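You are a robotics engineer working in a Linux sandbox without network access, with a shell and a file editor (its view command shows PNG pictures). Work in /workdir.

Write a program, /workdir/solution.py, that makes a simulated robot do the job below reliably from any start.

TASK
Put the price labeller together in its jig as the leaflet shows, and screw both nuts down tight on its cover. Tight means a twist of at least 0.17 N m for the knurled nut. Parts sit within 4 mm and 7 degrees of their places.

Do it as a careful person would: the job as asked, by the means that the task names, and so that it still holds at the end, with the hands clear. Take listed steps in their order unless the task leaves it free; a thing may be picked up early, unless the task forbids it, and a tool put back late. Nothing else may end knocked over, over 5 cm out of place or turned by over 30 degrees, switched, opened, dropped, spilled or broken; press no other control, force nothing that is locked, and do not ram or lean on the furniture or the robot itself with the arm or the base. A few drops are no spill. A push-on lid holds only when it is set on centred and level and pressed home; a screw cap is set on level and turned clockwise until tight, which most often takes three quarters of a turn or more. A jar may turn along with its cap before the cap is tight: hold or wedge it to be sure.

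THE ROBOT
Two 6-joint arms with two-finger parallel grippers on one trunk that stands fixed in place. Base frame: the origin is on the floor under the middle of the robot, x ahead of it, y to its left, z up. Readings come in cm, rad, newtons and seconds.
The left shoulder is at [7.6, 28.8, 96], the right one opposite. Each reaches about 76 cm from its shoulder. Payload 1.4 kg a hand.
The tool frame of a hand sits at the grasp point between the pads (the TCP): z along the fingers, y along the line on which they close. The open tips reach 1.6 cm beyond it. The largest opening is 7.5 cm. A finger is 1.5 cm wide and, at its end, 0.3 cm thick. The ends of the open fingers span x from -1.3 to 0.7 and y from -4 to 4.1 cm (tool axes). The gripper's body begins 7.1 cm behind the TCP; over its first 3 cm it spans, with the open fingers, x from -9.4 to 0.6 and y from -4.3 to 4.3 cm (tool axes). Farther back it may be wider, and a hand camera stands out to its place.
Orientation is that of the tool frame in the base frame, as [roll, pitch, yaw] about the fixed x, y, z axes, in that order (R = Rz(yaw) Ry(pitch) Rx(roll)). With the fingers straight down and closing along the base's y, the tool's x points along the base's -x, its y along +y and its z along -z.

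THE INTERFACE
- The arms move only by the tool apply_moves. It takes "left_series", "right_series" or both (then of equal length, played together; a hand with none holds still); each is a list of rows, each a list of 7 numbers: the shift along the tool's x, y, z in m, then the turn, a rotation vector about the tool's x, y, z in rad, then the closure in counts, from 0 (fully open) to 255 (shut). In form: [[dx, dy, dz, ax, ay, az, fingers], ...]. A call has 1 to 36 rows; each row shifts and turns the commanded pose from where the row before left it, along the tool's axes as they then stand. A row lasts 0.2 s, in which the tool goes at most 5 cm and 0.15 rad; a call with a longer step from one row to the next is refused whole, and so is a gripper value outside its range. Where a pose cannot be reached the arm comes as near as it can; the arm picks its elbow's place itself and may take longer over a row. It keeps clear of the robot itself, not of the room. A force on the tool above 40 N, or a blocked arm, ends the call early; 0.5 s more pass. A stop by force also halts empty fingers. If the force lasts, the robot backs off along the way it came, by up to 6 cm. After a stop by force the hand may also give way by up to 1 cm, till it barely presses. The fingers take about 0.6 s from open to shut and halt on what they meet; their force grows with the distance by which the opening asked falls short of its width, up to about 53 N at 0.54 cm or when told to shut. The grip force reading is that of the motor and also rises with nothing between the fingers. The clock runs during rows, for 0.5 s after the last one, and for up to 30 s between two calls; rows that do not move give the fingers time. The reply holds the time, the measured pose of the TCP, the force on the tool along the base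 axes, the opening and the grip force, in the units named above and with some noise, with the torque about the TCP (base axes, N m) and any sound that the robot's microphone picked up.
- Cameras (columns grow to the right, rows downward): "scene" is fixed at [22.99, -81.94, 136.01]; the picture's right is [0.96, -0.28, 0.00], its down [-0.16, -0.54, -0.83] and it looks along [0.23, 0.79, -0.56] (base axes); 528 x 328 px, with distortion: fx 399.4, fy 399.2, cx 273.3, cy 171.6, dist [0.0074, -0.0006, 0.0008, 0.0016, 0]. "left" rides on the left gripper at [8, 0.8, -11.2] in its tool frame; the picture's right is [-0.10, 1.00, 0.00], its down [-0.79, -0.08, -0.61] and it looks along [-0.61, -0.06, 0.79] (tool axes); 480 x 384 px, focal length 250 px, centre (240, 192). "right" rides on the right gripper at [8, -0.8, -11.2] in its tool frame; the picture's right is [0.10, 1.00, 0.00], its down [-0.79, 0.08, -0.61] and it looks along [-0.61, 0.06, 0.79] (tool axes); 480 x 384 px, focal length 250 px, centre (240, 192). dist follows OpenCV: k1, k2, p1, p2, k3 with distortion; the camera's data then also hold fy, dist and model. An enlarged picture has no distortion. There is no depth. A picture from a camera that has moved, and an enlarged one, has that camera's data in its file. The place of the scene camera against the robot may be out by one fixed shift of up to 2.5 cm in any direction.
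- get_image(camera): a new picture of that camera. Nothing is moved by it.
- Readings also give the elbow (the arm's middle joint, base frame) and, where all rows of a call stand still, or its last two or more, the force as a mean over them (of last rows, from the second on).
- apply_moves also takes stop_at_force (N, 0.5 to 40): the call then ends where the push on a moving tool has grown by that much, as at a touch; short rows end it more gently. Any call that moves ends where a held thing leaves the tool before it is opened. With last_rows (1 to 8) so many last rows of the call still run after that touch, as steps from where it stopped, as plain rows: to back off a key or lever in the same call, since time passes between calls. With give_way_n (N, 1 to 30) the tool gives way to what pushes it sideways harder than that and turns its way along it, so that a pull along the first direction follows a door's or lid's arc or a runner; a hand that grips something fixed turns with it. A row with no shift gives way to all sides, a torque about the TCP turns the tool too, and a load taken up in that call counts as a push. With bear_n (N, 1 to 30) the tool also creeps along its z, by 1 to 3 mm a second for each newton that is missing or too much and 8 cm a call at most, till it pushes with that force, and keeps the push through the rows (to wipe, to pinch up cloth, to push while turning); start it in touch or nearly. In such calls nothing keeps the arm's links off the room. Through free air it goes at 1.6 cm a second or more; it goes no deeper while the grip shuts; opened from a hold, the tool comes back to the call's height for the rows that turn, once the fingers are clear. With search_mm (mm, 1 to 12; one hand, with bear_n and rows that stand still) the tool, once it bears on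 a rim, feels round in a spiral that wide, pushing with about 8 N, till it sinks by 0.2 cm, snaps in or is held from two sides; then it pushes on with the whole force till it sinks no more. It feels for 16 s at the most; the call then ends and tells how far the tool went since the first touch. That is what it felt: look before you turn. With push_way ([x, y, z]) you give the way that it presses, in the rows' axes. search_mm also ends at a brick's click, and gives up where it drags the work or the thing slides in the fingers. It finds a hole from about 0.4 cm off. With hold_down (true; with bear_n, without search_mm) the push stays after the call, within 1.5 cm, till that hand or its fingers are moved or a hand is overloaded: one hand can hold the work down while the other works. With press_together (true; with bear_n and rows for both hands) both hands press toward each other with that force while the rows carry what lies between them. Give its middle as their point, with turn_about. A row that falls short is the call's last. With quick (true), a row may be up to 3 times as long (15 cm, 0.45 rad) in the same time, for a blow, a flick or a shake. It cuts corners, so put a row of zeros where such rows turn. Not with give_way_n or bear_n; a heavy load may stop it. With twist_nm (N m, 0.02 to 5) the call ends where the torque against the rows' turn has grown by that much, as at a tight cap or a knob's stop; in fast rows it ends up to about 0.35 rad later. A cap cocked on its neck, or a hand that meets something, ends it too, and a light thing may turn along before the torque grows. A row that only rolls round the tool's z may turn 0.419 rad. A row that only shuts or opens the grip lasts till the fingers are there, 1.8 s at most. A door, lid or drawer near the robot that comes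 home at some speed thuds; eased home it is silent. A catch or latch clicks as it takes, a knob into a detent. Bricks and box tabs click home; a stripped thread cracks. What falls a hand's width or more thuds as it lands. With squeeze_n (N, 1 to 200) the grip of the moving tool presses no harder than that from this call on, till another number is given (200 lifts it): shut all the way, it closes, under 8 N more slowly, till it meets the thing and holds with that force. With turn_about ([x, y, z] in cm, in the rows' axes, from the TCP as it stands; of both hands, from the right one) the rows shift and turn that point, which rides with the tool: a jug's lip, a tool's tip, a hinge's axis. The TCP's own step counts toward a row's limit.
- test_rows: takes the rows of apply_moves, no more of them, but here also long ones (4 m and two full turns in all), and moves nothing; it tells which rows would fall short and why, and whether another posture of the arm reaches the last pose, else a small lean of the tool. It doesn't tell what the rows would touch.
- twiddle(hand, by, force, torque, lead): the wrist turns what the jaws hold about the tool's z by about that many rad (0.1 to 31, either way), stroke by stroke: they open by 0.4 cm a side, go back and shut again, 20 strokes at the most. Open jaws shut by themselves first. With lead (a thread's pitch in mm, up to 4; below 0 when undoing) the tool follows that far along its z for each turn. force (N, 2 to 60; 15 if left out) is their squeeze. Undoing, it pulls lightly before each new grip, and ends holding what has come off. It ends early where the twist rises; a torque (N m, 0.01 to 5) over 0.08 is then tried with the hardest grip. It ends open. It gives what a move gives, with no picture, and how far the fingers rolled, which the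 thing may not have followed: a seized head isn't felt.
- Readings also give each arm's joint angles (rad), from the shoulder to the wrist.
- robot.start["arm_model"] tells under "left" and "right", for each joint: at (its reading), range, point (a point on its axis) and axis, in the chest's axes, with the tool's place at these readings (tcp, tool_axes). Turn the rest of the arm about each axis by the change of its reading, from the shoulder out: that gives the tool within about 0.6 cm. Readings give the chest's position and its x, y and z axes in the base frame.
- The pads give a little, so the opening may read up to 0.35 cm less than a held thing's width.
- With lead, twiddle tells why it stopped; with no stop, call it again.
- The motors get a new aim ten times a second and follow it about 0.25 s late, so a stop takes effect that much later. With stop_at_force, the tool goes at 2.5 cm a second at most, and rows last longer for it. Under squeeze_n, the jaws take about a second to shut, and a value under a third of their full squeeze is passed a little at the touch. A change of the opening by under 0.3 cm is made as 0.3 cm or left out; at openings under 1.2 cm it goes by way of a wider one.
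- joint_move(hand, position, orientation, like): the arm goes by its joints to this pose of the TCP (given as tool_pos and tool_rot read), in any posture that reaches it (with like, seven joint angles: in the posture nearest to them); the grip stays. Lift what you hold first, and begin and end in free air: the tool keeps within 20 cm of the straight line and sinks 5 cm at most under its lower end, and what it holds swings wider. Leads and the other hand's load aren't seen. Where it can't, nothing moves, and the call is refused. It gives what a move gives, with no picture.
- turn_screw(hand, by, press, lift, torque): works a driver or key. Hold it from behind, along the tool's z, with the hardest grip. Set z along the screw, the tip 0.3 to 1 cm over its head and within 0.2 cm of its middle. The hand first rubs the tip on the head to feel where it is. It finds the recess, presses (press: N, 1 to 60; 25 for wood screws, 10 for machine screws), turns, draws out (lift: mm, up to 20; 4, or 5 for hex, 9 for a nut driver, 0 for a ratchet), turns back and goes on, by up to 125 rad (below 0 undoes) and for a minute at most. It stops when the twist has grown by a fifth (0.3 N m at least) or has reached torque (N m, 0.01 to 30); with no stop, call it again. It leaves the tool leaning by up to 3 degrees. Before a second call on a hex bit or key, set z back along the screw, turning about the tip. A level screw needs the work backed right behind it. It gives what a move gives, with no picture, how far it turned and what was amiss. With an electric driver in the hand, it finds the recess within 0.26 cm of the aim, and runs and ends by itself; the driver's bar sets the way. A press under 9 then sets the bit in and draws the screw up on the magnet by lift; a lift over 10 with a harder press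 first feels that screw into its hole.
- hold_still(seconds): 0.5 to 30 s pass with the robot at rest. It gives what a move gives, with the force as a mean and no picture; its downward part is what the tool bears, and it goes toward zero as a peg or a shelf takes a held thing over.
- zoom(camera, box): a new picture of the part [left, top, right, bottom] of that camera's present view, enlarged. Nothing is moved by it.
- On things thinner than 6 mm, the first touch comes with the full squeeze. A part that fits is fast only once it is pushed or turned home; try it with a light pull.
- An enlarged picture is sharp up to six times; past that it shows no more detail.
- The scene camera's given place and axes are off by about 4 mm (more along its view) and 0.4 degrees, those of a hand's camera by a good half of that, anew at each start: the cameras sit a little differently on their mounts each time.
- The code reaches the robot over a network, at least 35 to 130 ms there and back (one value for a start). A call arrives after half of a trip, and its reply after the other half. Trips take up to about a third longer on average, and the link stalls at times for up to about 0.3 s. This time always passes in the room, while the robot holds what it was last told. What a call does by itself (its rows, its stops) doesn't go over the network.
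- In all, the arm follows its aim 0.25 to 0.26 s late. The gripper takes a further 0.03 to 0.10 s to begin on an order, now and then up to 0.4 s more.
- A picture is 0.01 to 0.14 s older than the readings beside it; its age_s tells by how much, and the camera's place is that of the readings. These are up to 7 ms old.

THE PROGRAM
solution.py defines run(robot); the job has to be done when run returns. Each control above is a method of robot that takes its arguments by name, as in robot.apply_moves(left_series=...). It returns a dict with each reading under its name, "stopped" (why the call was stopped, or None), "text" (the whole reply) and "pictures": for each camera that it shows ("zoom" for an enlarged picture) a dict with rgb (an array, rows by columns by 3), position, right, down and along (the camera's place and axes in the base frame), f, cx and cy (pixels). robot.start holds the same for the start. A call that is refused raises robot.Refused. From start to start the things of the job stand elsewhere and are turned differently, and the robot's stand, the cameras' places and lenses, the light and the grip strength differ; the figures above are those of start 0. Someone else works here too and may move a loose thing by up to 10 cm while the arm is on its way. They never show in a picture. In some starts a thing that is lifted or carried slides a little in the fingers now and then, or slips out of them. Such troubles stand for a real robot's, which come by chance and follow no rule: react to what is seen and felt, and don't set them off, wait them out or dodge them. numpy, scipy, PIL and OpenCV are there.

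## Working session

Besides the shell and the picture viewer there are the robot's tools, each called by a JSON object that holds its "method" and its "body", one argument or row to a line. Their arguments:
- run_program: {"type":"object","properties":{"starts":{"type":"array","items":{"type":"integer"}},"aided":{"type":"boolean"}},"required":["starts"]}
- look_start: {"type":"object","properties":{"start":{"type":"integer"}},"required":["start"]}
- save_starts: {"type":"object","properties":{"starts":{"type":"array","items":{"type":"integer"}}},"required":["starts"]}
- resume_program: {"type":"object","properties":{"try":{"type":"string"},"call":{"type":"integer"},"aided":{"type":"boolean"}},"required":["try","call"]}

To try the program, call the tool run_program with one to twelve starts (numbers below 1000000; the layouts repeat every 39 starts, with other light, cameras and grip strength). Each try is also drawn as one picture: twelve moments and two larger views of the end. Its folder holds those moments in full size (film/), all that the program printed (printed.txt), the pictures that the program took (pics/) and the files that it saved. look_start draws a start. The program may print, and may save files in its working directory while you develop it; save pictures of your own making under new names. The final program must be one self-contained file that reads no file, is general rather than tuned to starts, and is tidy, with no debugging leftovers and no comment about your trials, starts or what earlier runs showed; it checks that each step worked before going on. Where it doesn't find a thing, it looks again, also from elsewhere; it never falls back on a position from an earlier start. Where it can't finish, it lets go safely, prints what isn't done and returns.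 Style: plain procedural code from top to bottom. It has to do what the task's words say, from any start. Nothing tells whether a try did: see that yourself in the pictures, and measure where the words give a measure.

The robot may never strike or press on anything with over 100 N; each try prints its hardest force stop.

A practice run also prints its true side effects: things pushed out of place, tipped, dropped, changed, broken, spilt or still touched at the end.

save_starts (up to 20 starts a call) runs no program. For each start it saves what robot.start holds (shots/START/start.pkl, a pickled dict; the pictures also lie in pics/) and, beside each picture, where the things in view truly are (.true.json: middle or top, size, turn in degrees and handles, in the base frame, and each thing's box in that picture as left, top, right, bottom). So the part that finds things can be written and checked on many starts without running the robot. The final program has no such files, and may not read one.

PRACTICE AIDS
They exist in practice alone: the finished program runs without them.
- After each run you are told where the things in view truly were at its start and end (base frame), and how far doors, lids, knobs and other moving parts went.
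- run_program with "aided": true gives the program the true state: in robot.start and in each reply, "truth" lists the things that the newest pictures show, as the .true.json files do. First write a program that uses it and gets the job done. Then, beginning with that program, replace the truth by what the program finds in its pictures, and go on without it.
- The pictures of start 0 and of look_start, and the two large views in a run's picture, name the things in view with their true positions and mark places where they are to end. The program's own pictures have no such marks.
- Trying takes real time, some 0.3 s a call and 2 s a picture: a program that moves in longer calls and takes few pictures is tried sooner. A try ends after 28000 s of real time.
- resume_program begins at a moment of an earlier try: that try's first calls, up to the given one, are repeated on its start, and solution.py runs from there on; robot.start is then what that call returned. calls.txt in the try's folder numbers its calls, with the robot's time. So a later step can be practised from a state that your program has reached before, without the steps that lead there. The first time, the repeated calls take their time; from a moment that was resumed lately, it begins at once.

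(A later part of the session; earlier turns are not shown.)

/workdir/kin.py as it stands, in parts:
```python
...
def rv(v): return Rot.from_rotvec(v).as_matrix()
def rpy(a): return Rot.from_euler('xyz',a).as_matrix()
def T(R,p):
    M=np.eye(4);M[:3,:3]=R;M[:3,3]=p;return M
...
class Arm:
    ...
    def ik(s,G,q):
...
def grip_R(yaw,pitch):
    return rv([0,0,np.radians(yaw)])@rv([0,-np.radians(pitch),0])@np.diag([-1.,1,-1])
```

```bash
cd /workdir; head -c 14000 runs/003_start0/printed.txt | cut -c1-220 | head -125; ls runs/003_start0/pics; head -8 runs/003_start0/calls.txt
```

```text
/workdir/runs/003_start0 ['.link', 'solution.py', 'printed.txt', 'pics']
import ok
time_s: 1.2
left_tool_pos: [24.77, 11.48, 102.45]
left_tool_rot: [-3.136, -0.002, 3.138]
left_contact_force: [-0.8, 0.3, -1.2]
left_wrist_torque: [0.01, -0.02, 0.0]
left_width: 7.5
left_finger_force: 0.1
left_joint angles: [0.672, 0.105, 0.0, 1.539, 1.497, 1.566, 0.668]
left_elbow: [9.71, 27.0, 122.28]
right_tool_pos: [44.83, -20.05, 89.72]
right_tool_rot: [3.14, -0.005, 3.137]
right_contact_force: [-1.0, -0.5, 0.5]
right_wrist_torque: [-0.01, -0.02, -0.04]
right_width: 7.5
right_finger_force: 0.1
right_joint angles: [0.225, 0.717, 0.0, 1.178, 1.25, 1.569, 0.23]
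right_elbow: [24.9, -25.7, 115.92]
chest position: [-0.02, -0.01, 96.01]
chest axes: [[1.0, 0.0, 0.0], [0.0, 1.0, 0.0], [0.0, 0.0, 1.0]] 0.6418712139129639
<class 'list'> dict_keys(['stopped', 'text', 'time_s', 'left_tool_pos', 'left_tool_rot', 'left_contact_force', 'left_wrist_torque', 'left_width', 'left_finger_force', 'left_joint angles', 'left_elbow', 'right_tool_pos', 
jm 1.2 None [44.83, -20.05, 89.72] [3.14, -0.005, 3.137] [-1.0, -0.5, 0.5] [-0.01, -0.02, -0.04] [0.225, 0.717, 0.0, 1.178, 1.25, 1.569, 0.23] 7.5 0.1 []
hold 2.8 None [44.84, -20.08, 89.74] [3.141, -0.005, 3.135] [-1.9, -0.3, -1.3] [0.01, -0.04, -0.04] [0.225, 0.717, 0.0, 1.178, 1.251, 1.569, 0.23] 7.5 0.1 []
zero 3.6 None [44.84, -20.08, 89.74] [3.141, -0.005, 3.135] [-2.2, -0.5, -1.0] [0.01, 0.01, -0.01] [0.225, 0.717, 0.0, 1.178, 1.251, 1.569, 0.23] 7.5 0.0 []
time_s: 3.6
left_tool_pos: [24.77, 11.48, 102.45]
left_tool_rot: [-3.136, -0.002, 3.138]
left_contact_force: [1.1, 0.8, -0.2]
left_mean force: [-0.21, 0.13, -0.17]
left_wrist_torque: [-0.03, -0.01, -0.01]
left_width: 7.5
left_finger_force: 0.1
left_joint angles: [0.672, 0.103, 0.0, 1.539, 1.497, 1.566, 0.668]
left_elbow: [9.71, 27.12, 122.31]
right_tool_pos: [44.84, -20.08, 89.74]
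right_tool_rot: [3.141, -0.005, 3.135]
right_contact_force: [-2.2, -0.5, -1.0]
right_mean force: [-2.06, -0.67, -1.12]
right_wrist_torque: [0.01, 0.01, -0.01]
right_width: 7.5
right_finger_force: 0.0
right_joint angles: [0.225, 0.717, 0.0, 1.178, 1.251, 1.569, 0.23]
right_elbow: [24.9, -25.7, 115.92]
right joints allow a turn about the tool's z of: [1.745, -2.269]
chest position: [-0.02, -0.01, 96.01]
chest axes: [[1.0, 0.0, 0.0], [0.0, 1.0, 0.0], [0.0, 0.0, 1.0]] 0.40973591804504395
ax0 1 4.5 None [44.84, -20.07, 89.75] [3.141, -0.005, 3.135] [-2.1, -0.9, -0.4] [0.0, -0.03, 0.0] [0.225, 0.717, 0.0, 1.178, 1.251, 1.569, 0.23] 7.5 0.1 []
ax0 1 5.3 None [44.83, -20.02, 89.76] [3.141, -0.005, 3.137] [-3.2, -1.1, -0.5] [0.07, -0.03, -0.01] [0.225, 0.717, 0.0, 1.178, 1.251, 1.569, 0.23] 7.5 0.1 []
ax0 1 6.1 None [44.84, -20.02, 89.76] [3.141, -0.005, 3.137] [0.4, 0.4, -0.7] [0.04, -0.02, 0.02] [0.225, 0.717, 0.0, 1.178, 1.251, 1.569, 0.23] 7.5 0.1 []
ax0 1 7.0 None [44.7, -20.01, 89.76] [-3.141, -0.007, 3.138] [2.8, -0.5, 0.0] [-0.02, 0.01, 0.03] [0.227, 0.712, 0.0, 1.187, 1.25, 1.569, 0.23] 7.5 0.1 []
ax0 -1 7.8 None [44.69, -20.01, 89.75] [-3.141, -0.007, 3.138] [1.9, -0.6, -0.3] [-0.03, 0.03, 0.03] [0.227, 0.712, 0.0, 1.187, 1.25, 1.569, 0.23] 7.5 0.1 []
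ax0 -1 8.6 None [44.71, -20.02, 89.77] [-3.141, -0.007, 3.138] [-1.4, 0.1, -1.0] [-0.04, -0.03, -0.01] [0.227, 0.712, 0.0, 1.185, 1.25, 1.569, 0.23] 7.5 0.1 []
ax0 -1 9.5 None [44.89, -19.99, 90.01] [3.14, 0.0, 3.138] [-1.6, -0.2, -0.3] [0.03, -0.01, -0.01] [0.227, 0.712, 0.0, 1.176, 1.253, 1.569, 0.23] 7.5 0.1 []
ax0 -1 10.3 None [44.95, -19.99, 90.05] [3.14, 0.002, 3.138] [-2.3, -0.8, -0.4] [0.01, -0.02, 0.0] [0.225, 0.714, 0.0, 1.171, 1.253, 1.569, 0.23] 7.5 0.1 []
ax0 -1 11.2 None [45.06, -19.97, 90.05] [3.14, 0.003, 3.136] [-2.3, 0.5, -0.3] [0.03, -0.04, -0.02] [0.225, 0.717, 0.0, 1.166, 1.255, 1.569, 0.23] 7.5 0.0 []
ax0 -1 12.0 None [45.16, -19.95, 90.05] [3.14, 0.003, 3.136] [-1.5, -0.3, 0.0] [0.01, -0.06, -0.03] [0.225, 0.721, 0.0, 1.159, 1.257, 1.569, 0.23] 7.5 0.1 []
ax0 -1 12.8 None [45.26, -19.95, 90.03] [3.14, 0.003, 3.136] [-2.1, -1.4, -2.0] [0.02, 0.01, -0.02] [0.225, 0.726, 0.0, 1.15, 1.26, 1.569, 0.23] 7.5 0.0 []
ax0 -1 13.8 None [45.36, -19.93, 90.06] [3.14, 0.005, 3.136] [-2.8, 0.5, -0.8] [0.0, -0.03, -0.02] [0.225, 0.731, 0.0, 1.141, 1.264, 1.569, 0.23] 7.5 0.1 []
ax0 1 14.7 None [45.31, -19.9, 90.1] [3.14, 0.003, 3.138] [2.8, 0.9, 0.6] [0.03, 0.0, 0.01] [0.227, 0.73, 0.0, 1.141, 1.265, 1.569, 0.23] 7.5 0.0 []
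ax0 1 15.5 None [45.31, -19.93, 90.05] [3.14, 0.003, 3.138] [1.8, -0.9, 0.3] [0.03, -0.01, -0.03] [0.225, 0.73, 0.0, 1.143, 1.265, 1.569, 0.23] 7.5 0.0 []
ax0 1 16.4 None [45.11, -19.94, 89.87] [3.141, -0.005, 3.138] [2.5, -0.5, -0.1] [-0.01, 0.02, -0.03] [0.227, 0.73, 0.0, 1.152, 1.265, 1.569, 0.23] 7.5 0.0 []
ax0 1 17.2 None [45.01, -19.92, 89.91] [3.141, -0.005, 3.138] [4.3, 0.9, 0.8] [0.01, 0.01, -0.02] [0.227, 0.726, 0.0, 1.155, 1.265, 1.569, 0.23] 7.5 0.1 []
ax1 1 18.0 None [45.0, -19.88, 89.87] [-3.141, -0.007, 3.14] [1.5, 1.0, -0.3] [0.0, 0.03, 0.02] [0.229, 0.728, 0.0, 1.157, 1.264, 1.569, 0.23] 7.5 0.1 []
ax1 1 18.9 None [44.99, -19.85, 89.87] [-3.141, -0.007, 3.14] [0.5, -0.3, -0.6] [0.01, 0.02, 0.0] [0.229, 0.728, 0.0, 1.157, 1.264, 1.569, 0.23] 7.5 0.0 []
ax1 1 19.7 None [44.92, -19.69, 89.84] [-3.141, -0.007, 3.141] [1.4, 0.5, -0.2] [0.01, 0.03, 0.02] [0.234, 0.728, 0.0, 1.159, 1.262, 1.569, 0.232] 7.5 0.0 []
ax1 1 20.6 None [44.9, -19.69, 89.84] [-3.141, -0.007, 3.141] [1.5, 0.2, -0.4] [-0.02, 0.0, 0.04] [0.234, 0.728, 0.0, 1.159, 1.264, 1.569, 0.232] 7.5 0.1 []
ax1 -1 21.4 None [44.9, -19.73, 89.84] [-3.141, -0.009, 3.141] [0.5, -0.1, 0.8] [0.05, 0.04, 0.01] [0.232, 0.728, 0.0, 1.159, 1.264, 1.569, 0.232] 7.5 0.0 []
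ax1 -1 22.3 None [44.91, -19.73, 89.84] [-3.141, -0.007, 3.141] [0.6, 0.2, 0.0] [0.03, -0.03, 0.03] [0.232, 0.728, 0.0, 1.159, 1.264, 1.569, 0.232] 7.5 0.1 []
ax1 -1 23.1 None [44.93, -19.82, 89.77] [-3.141, -0.007, 3.14] [2.1, 0.2, 0.4] [0.03, -0.01, -0.03] [0.23, 0.726, 0.0, 1.161, 1.26, 1.569, 0.232] 7.5 0.1 []
ax1 -1 23.9 None [44.92, -19.85, 89.77] [-3.141, -0.007, 3.14] [1.4, 0.1, 1.2] [0.02, 0.04, 0.01] [0.229, 0.726, 0.0, 1.161, 1.262, 1.569, 0.232] 7.5 0.1 []
ax1 -1 24.8 None [44.94, -19.93, 89.84] [-3.141, -0.007, 3.14] [1.7, 0.4, 1.1] [-0.03, -0.01, 0.0] [0.229, 0.724, 0.0, 1.162, 1.26, 1.569, 0.23] 7.5 0.0 []
ax1 -1 25.6 None [44.86, -20.01, 89.72] [-3.14, -0.011, -3.141] [-0.9, 0.3, -1.9] [0.01, 0.01, 0.0] [0.227, 0.724, 0.0, 1.168, 1.258, 1.569, 0.227] 7.5 0.1 []
ax1 -1 26.4 None [44.89, -20.06, 89.72] [-3.14, -0.009, 3.14] [0.2, 1.3, -0.2] [-0.02, -0.01, -0.06] [0.225, 0.724, 0.0, 1.169, 1.258, 1.569, 0.227] 7.5 0.0 []
ax1 -1 27.3 None [44.91, -20.21, 89.73] [-3.14, -0.009, -3.141] [0.9, 0.1, 0.1] [0.05, 0.01, -0.04] [0.222, 0.724, 0.0, 1.169, 1.258, 1.569, 0.223] 7.5 0.1 []
ax1 1 28.1 None [44.94, -20.19, 89.8] [-3.142, -0.007, -3.142] [1.6, 1.3, -0.1] [-0.02, 0.01, -0.03] [0.223, 0.723, 0.0, 1.169, 1.258, 1.569, 0.223] 7.5 0.1 []
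ax1 1 29.0 None [44.92, -20.15, 89.79] [-3.142, -0.007, -3.142] [0.7, 0.1, 0.2] [-0.01, 0.02, 0.0] [0.223, 0.723, 0.0, 1.169, 1.258, 1.569, 0.223] 7.5 0.0 []
ax1 1 29.8 None [44.9, -20.09, 89.77] [-3.142, -0.007, -3.142] [0.6, 0.4, 0.3] [0.01, 0.01, 0.0] [0.225, 0.723, 0.0, 1.169, 1.258, 1.569, 0.223] 7.5 0.1 []
ax1 1 30.6 None [44.89, -20.02, 89.79] [-3.14, -0.009, -3.14] [-1.1, -0.5, -0.6] [0.01, -0.01, 0.03] [0.227, 0.723, 0.0, 1.169, 1.258, 1.569, 0.225] 7.5 0.0 []
ax2 1 31.5 None [44.91, -20.0, 89.78] [-3.142, -0.007, -3.14] [0.0, 0.2, 0.2] [-0.01, 0.01, 0.01] [0.227, 0.723, 0.0, 1.169, 1.257, 1.569, 0.225] 7.5 0.1 []
ax2 1 32.3 None [44.96, -19.98, 89.73] [-3.142, -0.005, -3.14] [0.8, -0.5, 0.1] [0.0, 0.02, 0.01] [0.227, 0.723, 0.0, 1.169, 1.255, 1.569, 0.225] 7.5 0.1 []
ax2 1 33.1 None [44.96, -20.01, 89.74] [-3.142, -0.005, -3.14] [-0.6, 0.2, 0.8] [0.02, 0.06, -0.01] [0.227, 0.723, 0.0, 1.169, 1.255, 1.569, 0.225] 7.5 0.0 []
ax2 1 34.0 None [45.04, -19.98, 89.71] [3.142, -0.001, -3.14] [0.8, -0.4, 0.9] [0.05, 0.0, 0.01] [0.227, 0.723, 0.0, 1.169, 1.251, 1.569, 0.225] 7.5 0.0 []
ax2 -1 34.8 None [45.02, -19.98, 89.73] [3.142, -0.003, -3.14] [1.6, -0.5, 0.3] [0.02, 0.01, 0.01] [0.227, 0.723, 0.0, 1.169, 1.251, 1.569, 0.225] 7.5 0.1 []
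ax2 -1 35.7 None [45.02, -19.98, 89.73] [3.142, -0.003, -3.14] [-0.1, 0.4, 0.8] [-0.02, 0.0, -0.03] [0.227, 0.723, 0.0, 1.169, 1.251, 1.569, 0.225] 7.5 0.0 []
ax2 -1 36.5 None [44.97, -20.02, 89.73] [3.142, -0.005, -3.14] [-4.7, -0.5, -1.4] [0.06, 0.0, -0.02] [0.227, 0.723, 0.0, 1.169, 1.253, 1.571, 0.223] 7.5 0.0 []
ax2 -1 37.4 None [45.01, -19.97, 89.84] [3.142, -0.002, -3.14] [1.1, -0.1, -0.1] [0.0, -0.01, 0.0] [0.227, 0.723, 0.0, 1.166, 1.255, 1.571, 0.225] 7.5 0.0 []
ax2 -1 38.2 None [45.09, -20.03, 90.03] [3.14, 0.0, -3.141] [4.5, 1.0, -0.2] [0.02, 0.07, -0.01] [0.225, 0.723, 0.0, 1.159, 1.26, 1.571, 0.223] 7.5 0.1 []
ax2 -1 39.1 None [45.01, -19.97, 90.05] [3.142, -0.002, -3.14] [-1.3, -0.3, -0.5] [0.03, -0.01, 0.0] [0.227, 0.723, 0.0, 1.157, 1.264, 1.571, 0.225] 7.5 0.0 []
ax2 -1 39.9 None [45.01, -19.97, 90.06] [3.142, -0.002, -3.14] [-0.9, -0.4, -0.4] [-0.04, -0.03, -0.02] [0.227, 0.723, 0.0, 1.157, 1.264, 1.571, 0.225] 7.5 0.1 []
ax2 -1 40.7 None [45.02, -19.97, 90.23] [3.142, -0.002, -3.14] [-1.9, -0.1, -0.9] [0.0, -0.03, 0.0] [0.227, 0.723, 0.0, 1.15, 1.271, 1.571, 0.225] 7.5 0.1 []
ax2 1 41.5 None [45.04, -19.95, 90.24] [3.142, 0.0, -3.14] [0.6, -0.2, -0.7] [0.05, 0.02, 0.02] [0.227, 0.723, 0.0, 1.15, 1.271, 1.571, 0.225] 7.5 0.1 []
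ax2 1 42.4 None [45.05, -19.95, 90.23] [3.142, 0.0, -3.14] [0.7, 0.1, 0.5] [0.0, 0.0, -0.01] [0.227, 0.723, 0.0, 1.15, 1.269, 1.571, 0.225] 7.5 0.2 []
ax2 1 43.2 None [45.07, -19.94, 90.21] [3.142, 0.0, -3.14] [0.4, 0.4, 1.0] [-0.02, 0.04, 0.03] [0.227, 0.723, 0.0, 1.15, 1.269, 1.571, 0.225] 7.5 0.0 []
ax2 1 44.1 None [45.09, -19.97, 90.15] [3.142, 0.0, -3.14] [0.8, 0.3, 0.7] [0.04, 0.01, 0.06] [0.227, 0.723, 0.0, 1.154, 1.265, 1.571, 0.225] 7.5 0.1 []
big ax0 1 45.1 None [41.07, -20.01, 89.92] [3.142, -0.007, 3.141] [4.8, 0.7, -0.3] [0.01, 0.03, 0.03] [0.248, 0.56, 0.0, 1.428, 1.161, 1.569, 0.246] 7.5 0.0 []
hold 46.7 None [41.03, -20.03, 89.9] [-3.14, -0.009, -3.14] [2.2, -0.2, 0.5] [0.0, 0.01, 0.01] [0.248, 0.562, 0.0, 1.428, 1.162, 1.569, 0.246] 7.5 0.1 []
big ax0 -1 47.8 None [44.92, -20.05, 89.99] [3.14, 0.002, -3.142] [-6.9, -0.7, -1.9] [0.03, -0.05, -0.04] [0.225, 0.71, 0.0, 1.18, 1.25, 1.571, 0.227] 7.5 0.0 []
hold 49.4 None [44.96, -20.0, 90.03] [3.14, 0.005, 3.14] [-3.3, -0.3, -0.2] [0.02, 0.0, 0.01] [0.227, 0.71, 0.0, 1.178, 1.248, 1.571, 0.227] 7.5 0.1 []
big ax1 1 50.5 None [45.11, -15.97, 90.27] [3.138, 0.007, -3.138] [4.4, 0.6, 0.2] [0.01, 0.0, 0.03] [0.312, 0.766, 0.0, 1.072, 1.295, 1.569, 0.309] 7.5 0.0 []
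hold 52.2 None [45.09, -15.98, 90.25] [3.138, 0.005, -3.138] [-1.0, 0.5, 0.2] [0.03, 0.02, -0.01] [0.312, 0.766, 0.0, 1.072, 1.295, 1.569, 0.309] 7.5 0.1 []
big ax1 -1 53.2 None [44.84, -19.89, 89.93] [3.141, -0.009, 3.14] [3.7, 1.2, 0.1] [-0.02, 0.02, -0.03] [0.229, 0.723, 0.0, 1.164, 1.264, 1.569, 0.23] 7.5 0.1 []
hold 54.8 None [44.83, -19.9, 89.9] [-3.14, -0.009, 3.14] [3.2, 1.2, 0.7] [0.0, 0.03, -0.03] [0.229, 0.723, 0.0, 1.164, 1.264, 1.571, 0.232] 7.5 0.0 []
big ax2 1 55.9 None [45.11, -19.89, 86.49] [3.14, 0.007, 3.14] [-2.8, -0.1, 1.1] [0.01, 0.01, -0.03] [0.229, 0.738, 0.0, 1.271, 1.126, 1.571, 0.23] 7.5 0.0 []
hold 57.5 None [45.09, -19.88, 86.45] [3.139, 0.005, 3.14] [-0.4, 0.5, 0.9] [0.05, 0.0, -0.06] [0.229, 0.74, 0.0, 1.272, 1.126, 1.571, 0.23] 7.5 0.0 []
big ax2 -1 58.5 None [44.9, -19.93, 89.54] [-3.14, -0.01, 3.14] [-3.6, -0.4, -2.3] [0.04, -0.03, -0.03] [0.229, 0.73, 0.0, 1.166, 1.257, 1.571, 0.23] 7.5 0.1 []
hold 60.2 None [44.94, -19.89, 89.7] [3.142, -0.005, 3.14] [0.3, -0.6, 0.8] [0.03, 0.0, 0.01] [0.229, 0.726, 0.0, 1.166, 1.255, 1.571, 0.23] 7.5 0.0 []
0.5229051113128662 taken dict_keys(['stopped', 'text', 'taken', 'truth', 'pictures'])
0.36808085441589355
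{'stopped': None, 'text': 'right hand would fall short: row 1 (row 1: joint 4 at its end (1 is at the shoulder); short by 14.7 cm and 0.0 rad; no clear posture reaches the last pose from here)', 'right hand would fall sh
000_left.json
000_left.png
000_right.json
000_right.png
000_scene.json
000_scene.png
075_right.json
075_right.png
076_scene.json
076_scene.png
077_zoom.json
077_zoom.png
1 1.2 s joint_move
2 2.8 s hold_still
3 3.6 s apply_moves
4 4.5 s apply_moves
5 5.3 s apply_moves
6 6.1 s apply_moves
7 7.0 s apply_moves
8 7.8 s apply_moves
```

```bash
cd /workdir
cat runs/002_start0/pics/010_zoom.json; echo; cat runs/002_start0/pics/000_right.json; echo
cat > dev.py <<'EOF'
import numpy as np,pickle
from kin import *
def pose(r,h): return T(rpy(r[h+'_tool_rot']),r[h+'_tool_pos'])
class Dev:
    def __init__(s,robot):
        s.r=robot;s.arm={h:Arm(robot.start['arm_model'][h]) for h in ('left','right')}
        s.last=robot.start;s.cmd={h:pose(s.last,h) for h in s.arm};s.log=[];s.grip={'left':0,'right':0}
    def q(s,h): return np.array(s.last[h+'_joint angles'])[J]
    def jm(s,h,G):
        q,ok=s.arm[h].ik(G,s.q(h))
        if not ok: print('unreachable',h,G[:3,3]);return False
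        try: s.last=s.r.joint_move(hand=h,position=list(G[:3,3]),orientation=list(Rot.from_matrix(G[:3,:3]).as_euler('xyz')),like=list(np.insert(q,2,0)))
        except s.r.Refused as e: print('refused',e);return False
        s.cmd[h]=G.copy();return True
    def go(s,h,G,step=2.5,extra=0,**kw):
        C=s.cmd[h];w=Rot.from_matrix(C[:3,:3].T@G[:3,:3]).as_rotvec();d=G[:3,3]-C[:3,3]
        n=int(max(1,np.ceil(np.linalg.norm(d)/step),np.ceil(np.linalg.norm(w)/0.12)))
        rows=[list((C[:3,:3]@rv(w*k/n)).T@d/n/100)+list(w/n)+[s.grip[h]] for k in range(n)]+[[0]*6+[s.grip[h]]]*extra
        for i in range(0,len(rows),36): s.last=s.r.apply_moves(**{h+'_series':rows[i:i+36]},**kw)
        s.cmd[h]=G.copy() if not s.last['stopped'] else pose(s.last,h)
        return s.last
    def still(s,t=0.5): s.last=s.r.hold_still(seconds=t)
    def pic(s,h,box=None,tag=''):
        r=s.r.get_image(camera=h) if box is None else s.r.zoom(camera=h,box=[int(b) for b in box])
        p=r['pictures'][h if box is None else 'zoom']
        s.log.append(dict(tag=tag,hand=h,box=box,pic=p,read={k:v for k,v in s.last.items() if k not in('pictures','text','truth','arm_model')},truth=r.get('truth'),cmd=s.cmd.get(h)))
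        return p
    def save(s): pickle.dump(dict(log=s.log,model=s.r.start['arm_model']),open('log.pkl','wb'))
def camT(p): 
    R=np.array([p['right'],p['down'],p['along']],float).T;U,_,V=np.linalg.svd(R);return T(U@V,p['position'])
def proj(p,X,C=None):
    C=camT(p) if C is None else C
    Y=(np.asarray(X,float)-C[:3,3])@C[:3,:3];return Y[...,:2]/Y[...,2:]*p['f']+[p['cx'],p['cy']]
def boxat(c,z):
    w,h=480/z,384/z;x=np.clip(c[0]-w/2,0,480-w);y=np.clip(c[1]-h/2,0,384-h);return [round(x),round(y),round(x)+round(w),round(y)+round(h)]
def view(h,X,R,ang,dist):
    """tool pose that has X at `dist` from the camera, `ang` deg from tool z"""
    a=np.radians(ang);c=np.array([8,0,-11.2])+dist*np.array([-np.sin(a),0,np.cos(a)])
    return T(R,np.array(X)-R@c)
EOF
cat > solution.py <<'EOF'
import sys; sys.path.insert(0,'/workdir')
from dev import *
def run(robot):
    D=Dev(robot)
    tr={t['name']:t for t in robot.start['truth']}
    c=np.array(tr['labeller case']['centre']);c[2]=76.5
    D.jm('left',T(grip_R(0,0),[25,40,100]))
    for h,other,sg in (('right','left',1),('left','right',-1)):
        D.jm(other,T(grip_R(0,0),[25,40*sg,100]))
        for yaw,pitch,ang,dist,dy in [(0,0,15,24,0),(0,-15,15,24,0),(0,20,15,27,0),(45,0,15,24,0),(90*sg,0,15,24,0),(-45,0,15,24,0),(-60*sg,0,15,24,0),(45*sg,30,15,27,0),(0,0,30,26,0),(0,-15,15,21,6),(0,-15,15,21,-6),(110*sg,-15,15,22,0),(20*sg,10,33,22,5),(20*sg,10,33,22,-5)]:
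            G=view(h,c+[0,dy,0],grip_R(yaw,pitch),ang,dist)
            if G[2,3]<84: print('low',G[:3,3]);G[2,3]=84
            if not D.jm(h,G): continue
            D.still(0.6)
            p=D.pic(h,tag='case')
            for o in ((0,5.5,0),(0,-6,0)):
                D.pic(h,boxat(proj(p,c+o),3),tag='case')
    D.save()
EOF
```

```text
{"position": [17.31, -11.2, 113.74], "right": [-0.0998, 0.995, 0.0056], "down": [0.7874, 0.0755, 0.6119], "along": [0.6084, 0.0655, -0.7909], "f": 888.3, "cx": 231.1, "cy": 83.6, "age_s": 0.069}
{"position": [17.3, -11.19, 113.74], "right": [-0.1001, 0.995, 0.0054], "down": [0.7874, 0.0759, 0.6118], "along": [0.6083, 0.0655, -0.7909], "f": 249.8, "cx": 240.0, "cy": 192.0, "age_s": 0.095}
```

{"method": "run_program", "body": {
  "starts": [4,17],
  "aided": true
}}

```text
start 4: the program ran to its end; ended at 44 s after 83 calls; force stops 0; side effects: none; picture: runs/004_start4/film.png
truly, at the start (base frame, cm): label roll middle [29.4, 43.2, 75.6], turned 174.0 degrees; feed wheel middle [30.0, 8.9, 75.0], turned -106.0 degrees; ink roller middle [38.5, 23.9, 75.8], turned -39.0 degrees; print head middle [34.8, 28.5, 75.9], turned 119.0 degrees; return spring middle [54.7, 28.4, 74.6], turned -94.0 degrees; squeeze lever middle [45.0, 45.0, 75.0], turned 1.0 degrees; labeller cover middle [35.5, -33.5, 76.1], turned 2.0 degrees; knurled nut middle [26.3, -13.1, 74.6], turned -44.0 degrees; knurled nut middle [43.4, -23.7, 75.4], turned 48.0 degrees; labeller case middle [41.2, 1.1, 77.3], turned -90.0 degrees; labeller jig middle [41.0, 1.0, 75.2], turned -90.0 degrees; labeller parts board middle [37.7, 31.8, 75.2], turned -90.0 degrees; cover board middle [35.4, -30.2, 74.8], turned -88.0 degrees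; labeller leaflet middle [67.0, 1.6, 87.3], turned -83.0 degrees; small toilet cleaner bottle middle [56.6, 55.1, 82.9], turned 78.0 degrees
truly, at the end (base frame, cm): feed wheel middle [30.0, 8.9, 75.0], turned -106.0 degrees; print head middle [34.8, 28.5, 75.9], turned 119.0 degrees; return spring middle [54.7, 28.4, 74.6], turned -94.0 degrees; labeller cover middle [35.5, -33.5, 76.1], turned 2.0 degrees; knurled nut middle [26.3, -13.1, 74.6], turned -44.0 degrees; knurled nut middle [43.4, -23.7, 75.4], turned 48.0 degrees; labeller case middle [41.2, 1.1, 77.3], turned -90.0 degrees; labeller jig middle [41.0, 1.0, 75.2], turned -90.0 degrees; cover board middle [35.4, -30.2, 74.8], turned -88.0 degrees; labeller leaflet middle [67.0, 1.6, 87.3], turned -83.0 degrees; labeller parts board middle [37.7, 31.8, 75.2], turned -90.0 degrees; cistern block box middle [51.0, -48.5, 78.1], turned -86.0 degrees; yellow display tray left front ear middle [46.1, -63.9, 74.1], turned to 0.0 degrees (shut 90.0, open 0.0); cistern block box middle [60.0, -48.0, 78.1], turned -96.0 degrees; yellow display tray left inner wall middle [55.5, -58.1, 74.1], turned to 0.0 degrees (shut 90.0, open 0.0)
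truly, parts that move: yellow display tray left front ear turns from 90 (shut) to 0 (open) degrees: 0 at the start, 0 to 0 on the way, 0 at the end; yellow display tray left inner wall turns from 90 (shut) to 0 (open) degrees: 0 at the start, 0 to 0 on the way, 0 at the end
unreachable right [42.98834292  1.1        88.48221983]
unreachable right [46.02863331  1.1        87.61107838]
unreachable right [42.4645494   2.3645494  88.48221983]
unreachable right [41.2         2.88834292 88.48221983]
unreachable right [46.02863331  7.1        84.61107838]
unreachable right [46.02863331 -4.9        84.61107838]
unreachable right [39.54851014  5.63743109 85.61107838]
low [36.33178865  4.32811598 82.94912002]
low [36.33178865 -5.67188402 82.94912002]
unreachable left [46.02863331  1.1        87.61107838]
unreachable left [42.4645494  -0.1645494  88.48221983]
unreachable left [46.02863331  7.1        84.61107838]
unreachable left [46.02863331 -4.9        84.61107838]
unreachable left [39.54851014 -3.43743109 85.61107838]
low [36.33178865  7.87188402 82.94912002]
low [36.33178865 -2.12811598 82.94912002]

start 17: the program ran to its end; ended at 34 s after 58 calls; force stops 0; side effects: none; picture: runs/004_start17/film.png
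truly, at the start (base frame, cm): label roll middle [52.5, 34.6, 75.9], turned -54.0 degrees; feed wheel middle [68.3, 28.8, 75.0], turned -166.0 degrees; ink roller middle [52.0, 21.7, 75.8], turned -154.0 degrees; print head middle [42.7, 21.5, 75.9], turned 24.0 degrees; return spring middle [25.8, 34.1, 74.6], turned -84.0 degrees; squeeze lever middle [34.2, 38.0, 75.0], turned 12.0 degrees; labeller cover middle [42.9, -37.1, 76.1], turned 1.0 degrees; knurled nut middle [30.3, -12.3, 74.6], turned -145.0 degrees; knurled nut middle [55.9, -27.4, 75.4], turned 178.0 degrees; labeller parts board middle [43.4, 25.7, 75.2], turned -91.0 degrees; labeller case middle [46.2, -3.9, 77.3], turned -90.0 degrees; labeller jig middle [46.0, -4.0, 75.2], turned -90.0 degrees; cover board middle [42.9, -33.8, 74.8], turned -89.0 degrees; small toilet cleaner bottle middle [61.6, 50.1, 82.9], turned 78.0 degrees
truly, at the end (base frame, cm): label roll middle [52.5, 34.6, 75.9], turned -54.0 degrees; feed wheel middle [68.3, 28.8, 75.0], turned -166.0 degrees; ink roller middle [52.0, 21.7, 75.8], turned -154.0 degrees; print head middle [42.7, 21.5, 75.9], turned 24.0 degrees; return spring middle [25.8, 34.1, 74.6], turned -84.0 degrees; squeeze lever middle [34.2, 38.0, 75.0], turned 12.0 degrees; labeller cover middle [42.9, -37.1, 76.1], turned 1.0 degrees; knurled nut middle [30.3, -12.3, 74.6], turned -145.0 degrees; knurled nut middle [55.9, -27.4, 75.4], turned 178.0 degrees; labeller jig middle [46.0, -4.0, 75.2], turned -90.0 degrees; labeller case middle [46.2, -3.9, 77.3], turned -90.0 degrees; cover board middle [42.9, -33.8, 74.8], turned -89.0 degrees; labeller leaflet middle [73.4, -1.7, 87.3], turned -99.0 degrees; labeller parts board middle [43.4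, 25.7, 75.2], turned -91.0 degrees; cistern block box middle [56.0, -53.5, 78.1], turned -86.0 degrees
unreachable right [47.98834292 -3.9        88.48221983]
unreachable right [51.02863331 -3.9        87.61107838]
unreachable right [47.4645494  -2.6354506  88.48221983]
unreachable right [46.2        -2.11165708 88.48221983]
unreachable right [51.02863331  2.1        84.61107838]
unreachable right [51.02863331 -9.9        84.61107838]
unreachable right [44.54851014  0.63743109 85.61107838]
low [41.33178865 -0.67188402 82.94912002]
low [ 41.33178865 -10.67188402  82.94912002]
unreachable left [47.98834292 -3.9        88.48221983]
unreachable left [51.02863331 -3.9        87.61107838]
unreachable left [47.4645494  -2.6354506  88.48221983]
unreachable left [46.2        -5.68834292 88.48221983]
unreachable left [47.4645494  -5.1645494  88.48221983]
unreachable left [47.09417146 -2.3512496  88.48221983]
unreachable left [41.2       -3.9       87.8166605]
unreachable left [51.02863331  2.1        84.61107838]
unreachable left [51.02863331 -9.9        84.61107838]
unreachable left [44.54851014 -8.43743109 85.61107838]
low [41.33178865  2.87188402 82.94912002]
low [41.33178865 -7.12811598 82.94912002]
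```

```bash
cd /workdir; python3 - <<'EOF'
import pickle,cv2
from dev import *
L=pickle.load(open('runs/004_start4/log.pkl','rb'))['log']
print(len(L))
ims=[]
for e in L[::3]:
    im=e['pic']['rgb'].copy()
    for t in e['truth']:
        u=proj(e['pic'],t['centre']);cv2.drawMarker(im,tuple(int(x) for x in u),(255,0,255),cv2.MARKER_CROSS,10)
    ims.append(im)
while len(ims)%4: ims.append(ims[0]*0)
M=np.vstack([np.hstack(ims[i:i+4]) for i in range(0,len(ims),4)])
cv2.imwrite('/tmp/a.png',M[:,:,::-1])
EOF
```

```text
48
```

View /tmp/a.png

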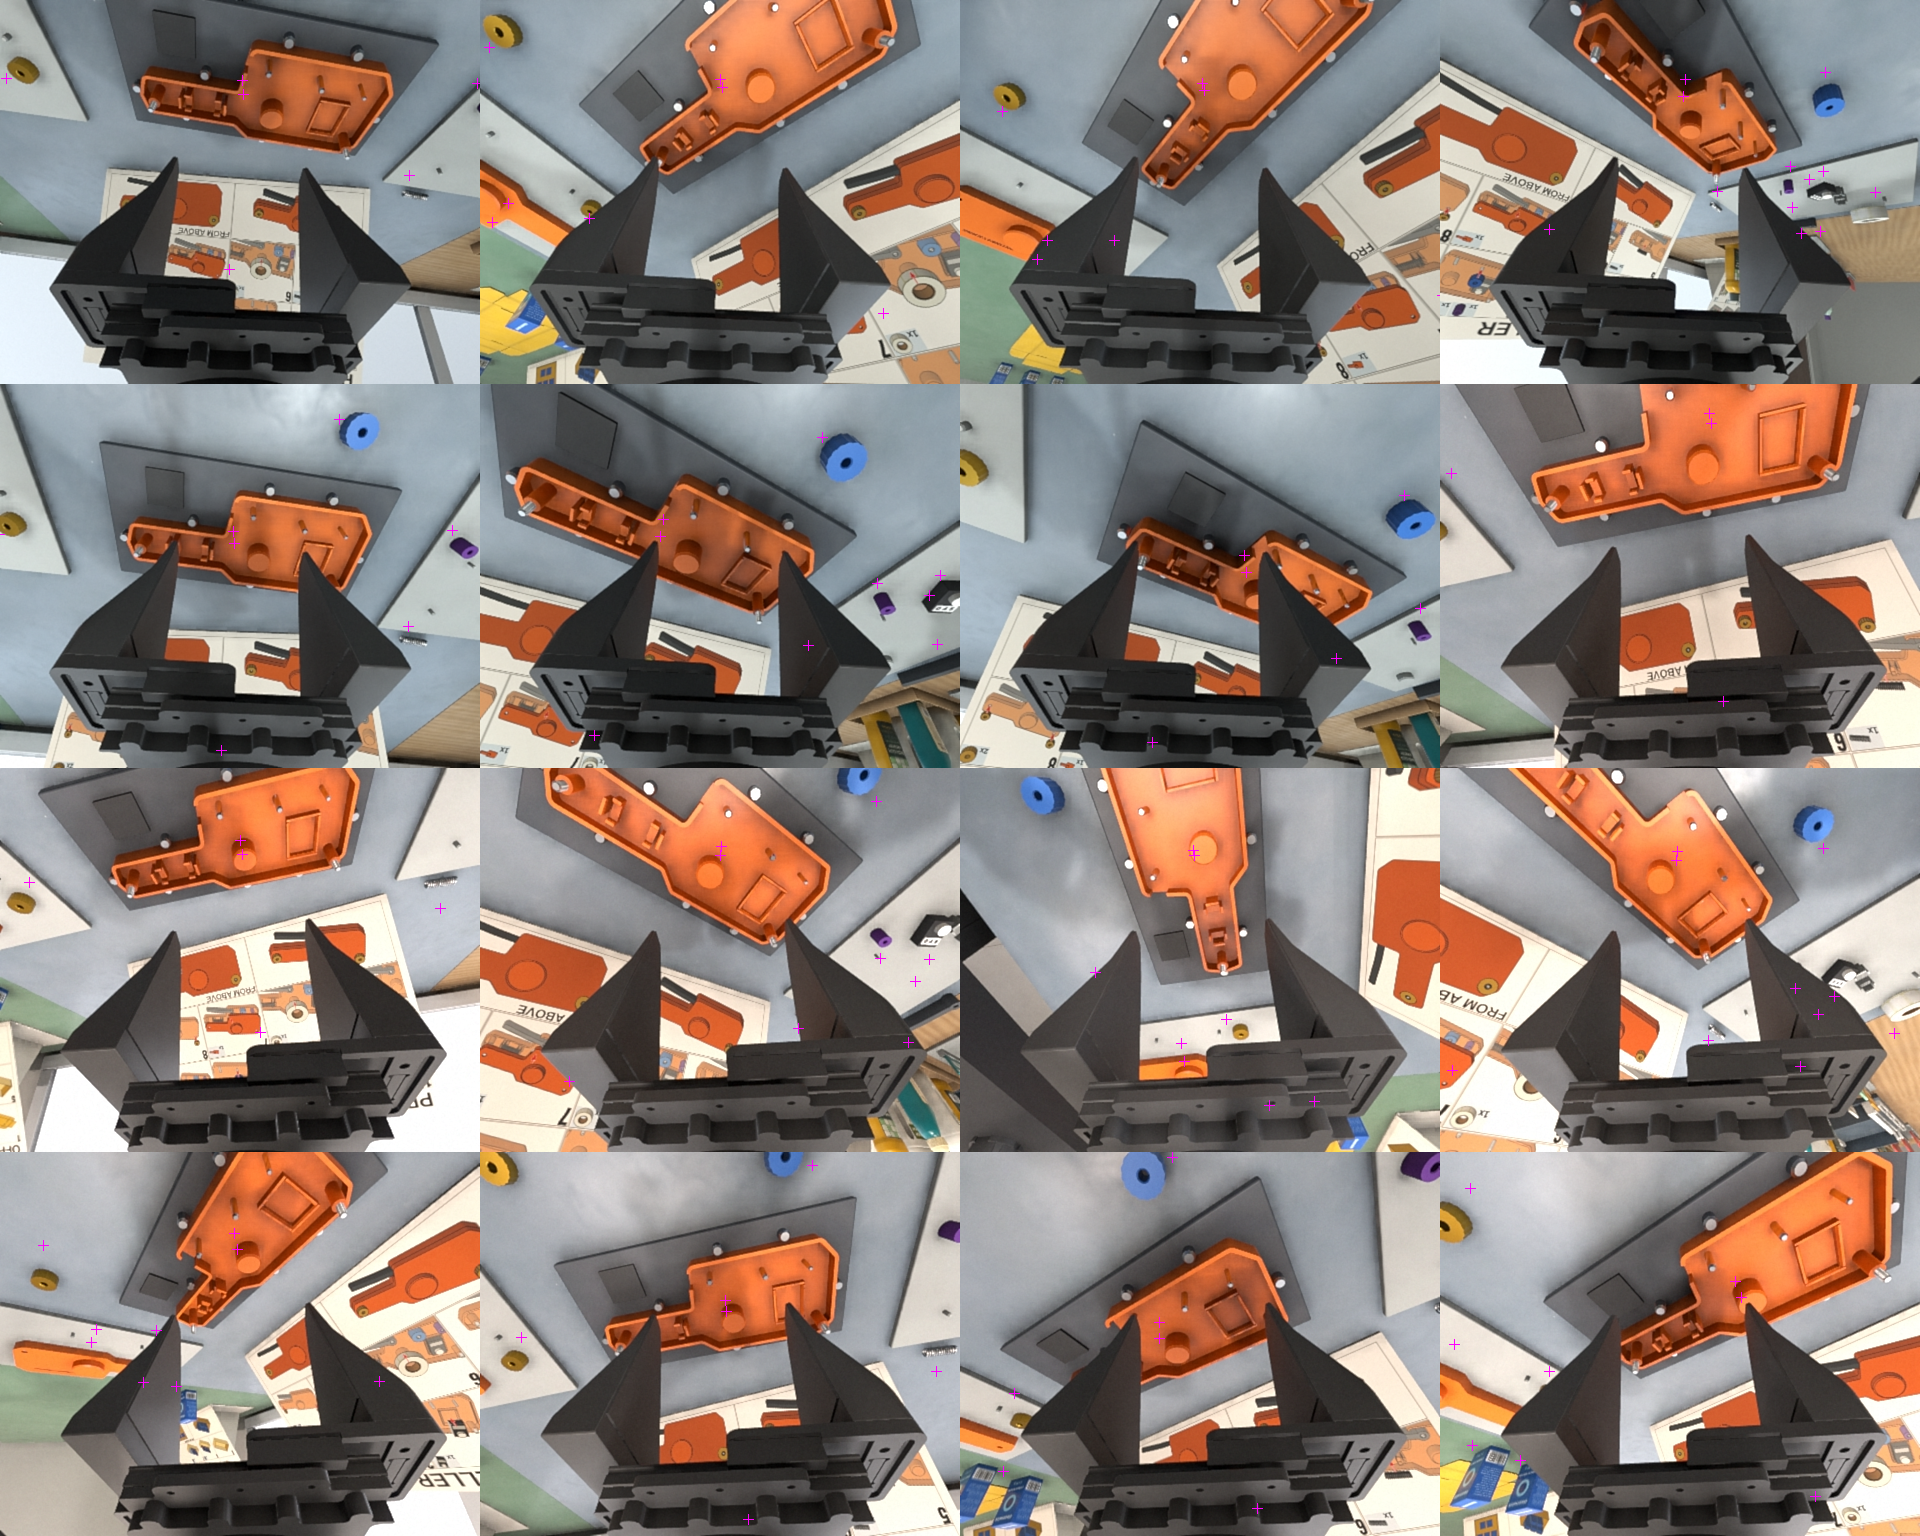

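```bash
cd /workdir; python3 - <<'EOF'
import pickle,cv2
from dev import *
L=pickle.load(open('runs/004_start4/log.pkl','rb'))['log']
ims=[cv2.resize(L[i]['pic']['rgb'],None,fx=2,fy=2,interpolation=cv2.INTER_CUBIC) for i in (4,5,22,23)]
M=np.vstack([np.hstack(ims[i:i+2]) for i in range(0,len(ims),2)])
cv2.imwrite('/tmp/a.png',M[:,:,::-1])
im=cv2.resize(L[12]['pic']['rgb'][:240,60:],None,fx=4,fy=4,interpolation=cv2.INTER_CUBIC)
cv2.imwrite('/tmp/b.png',im[:,:,::-1])
EOF
```

```text
(no output)
```

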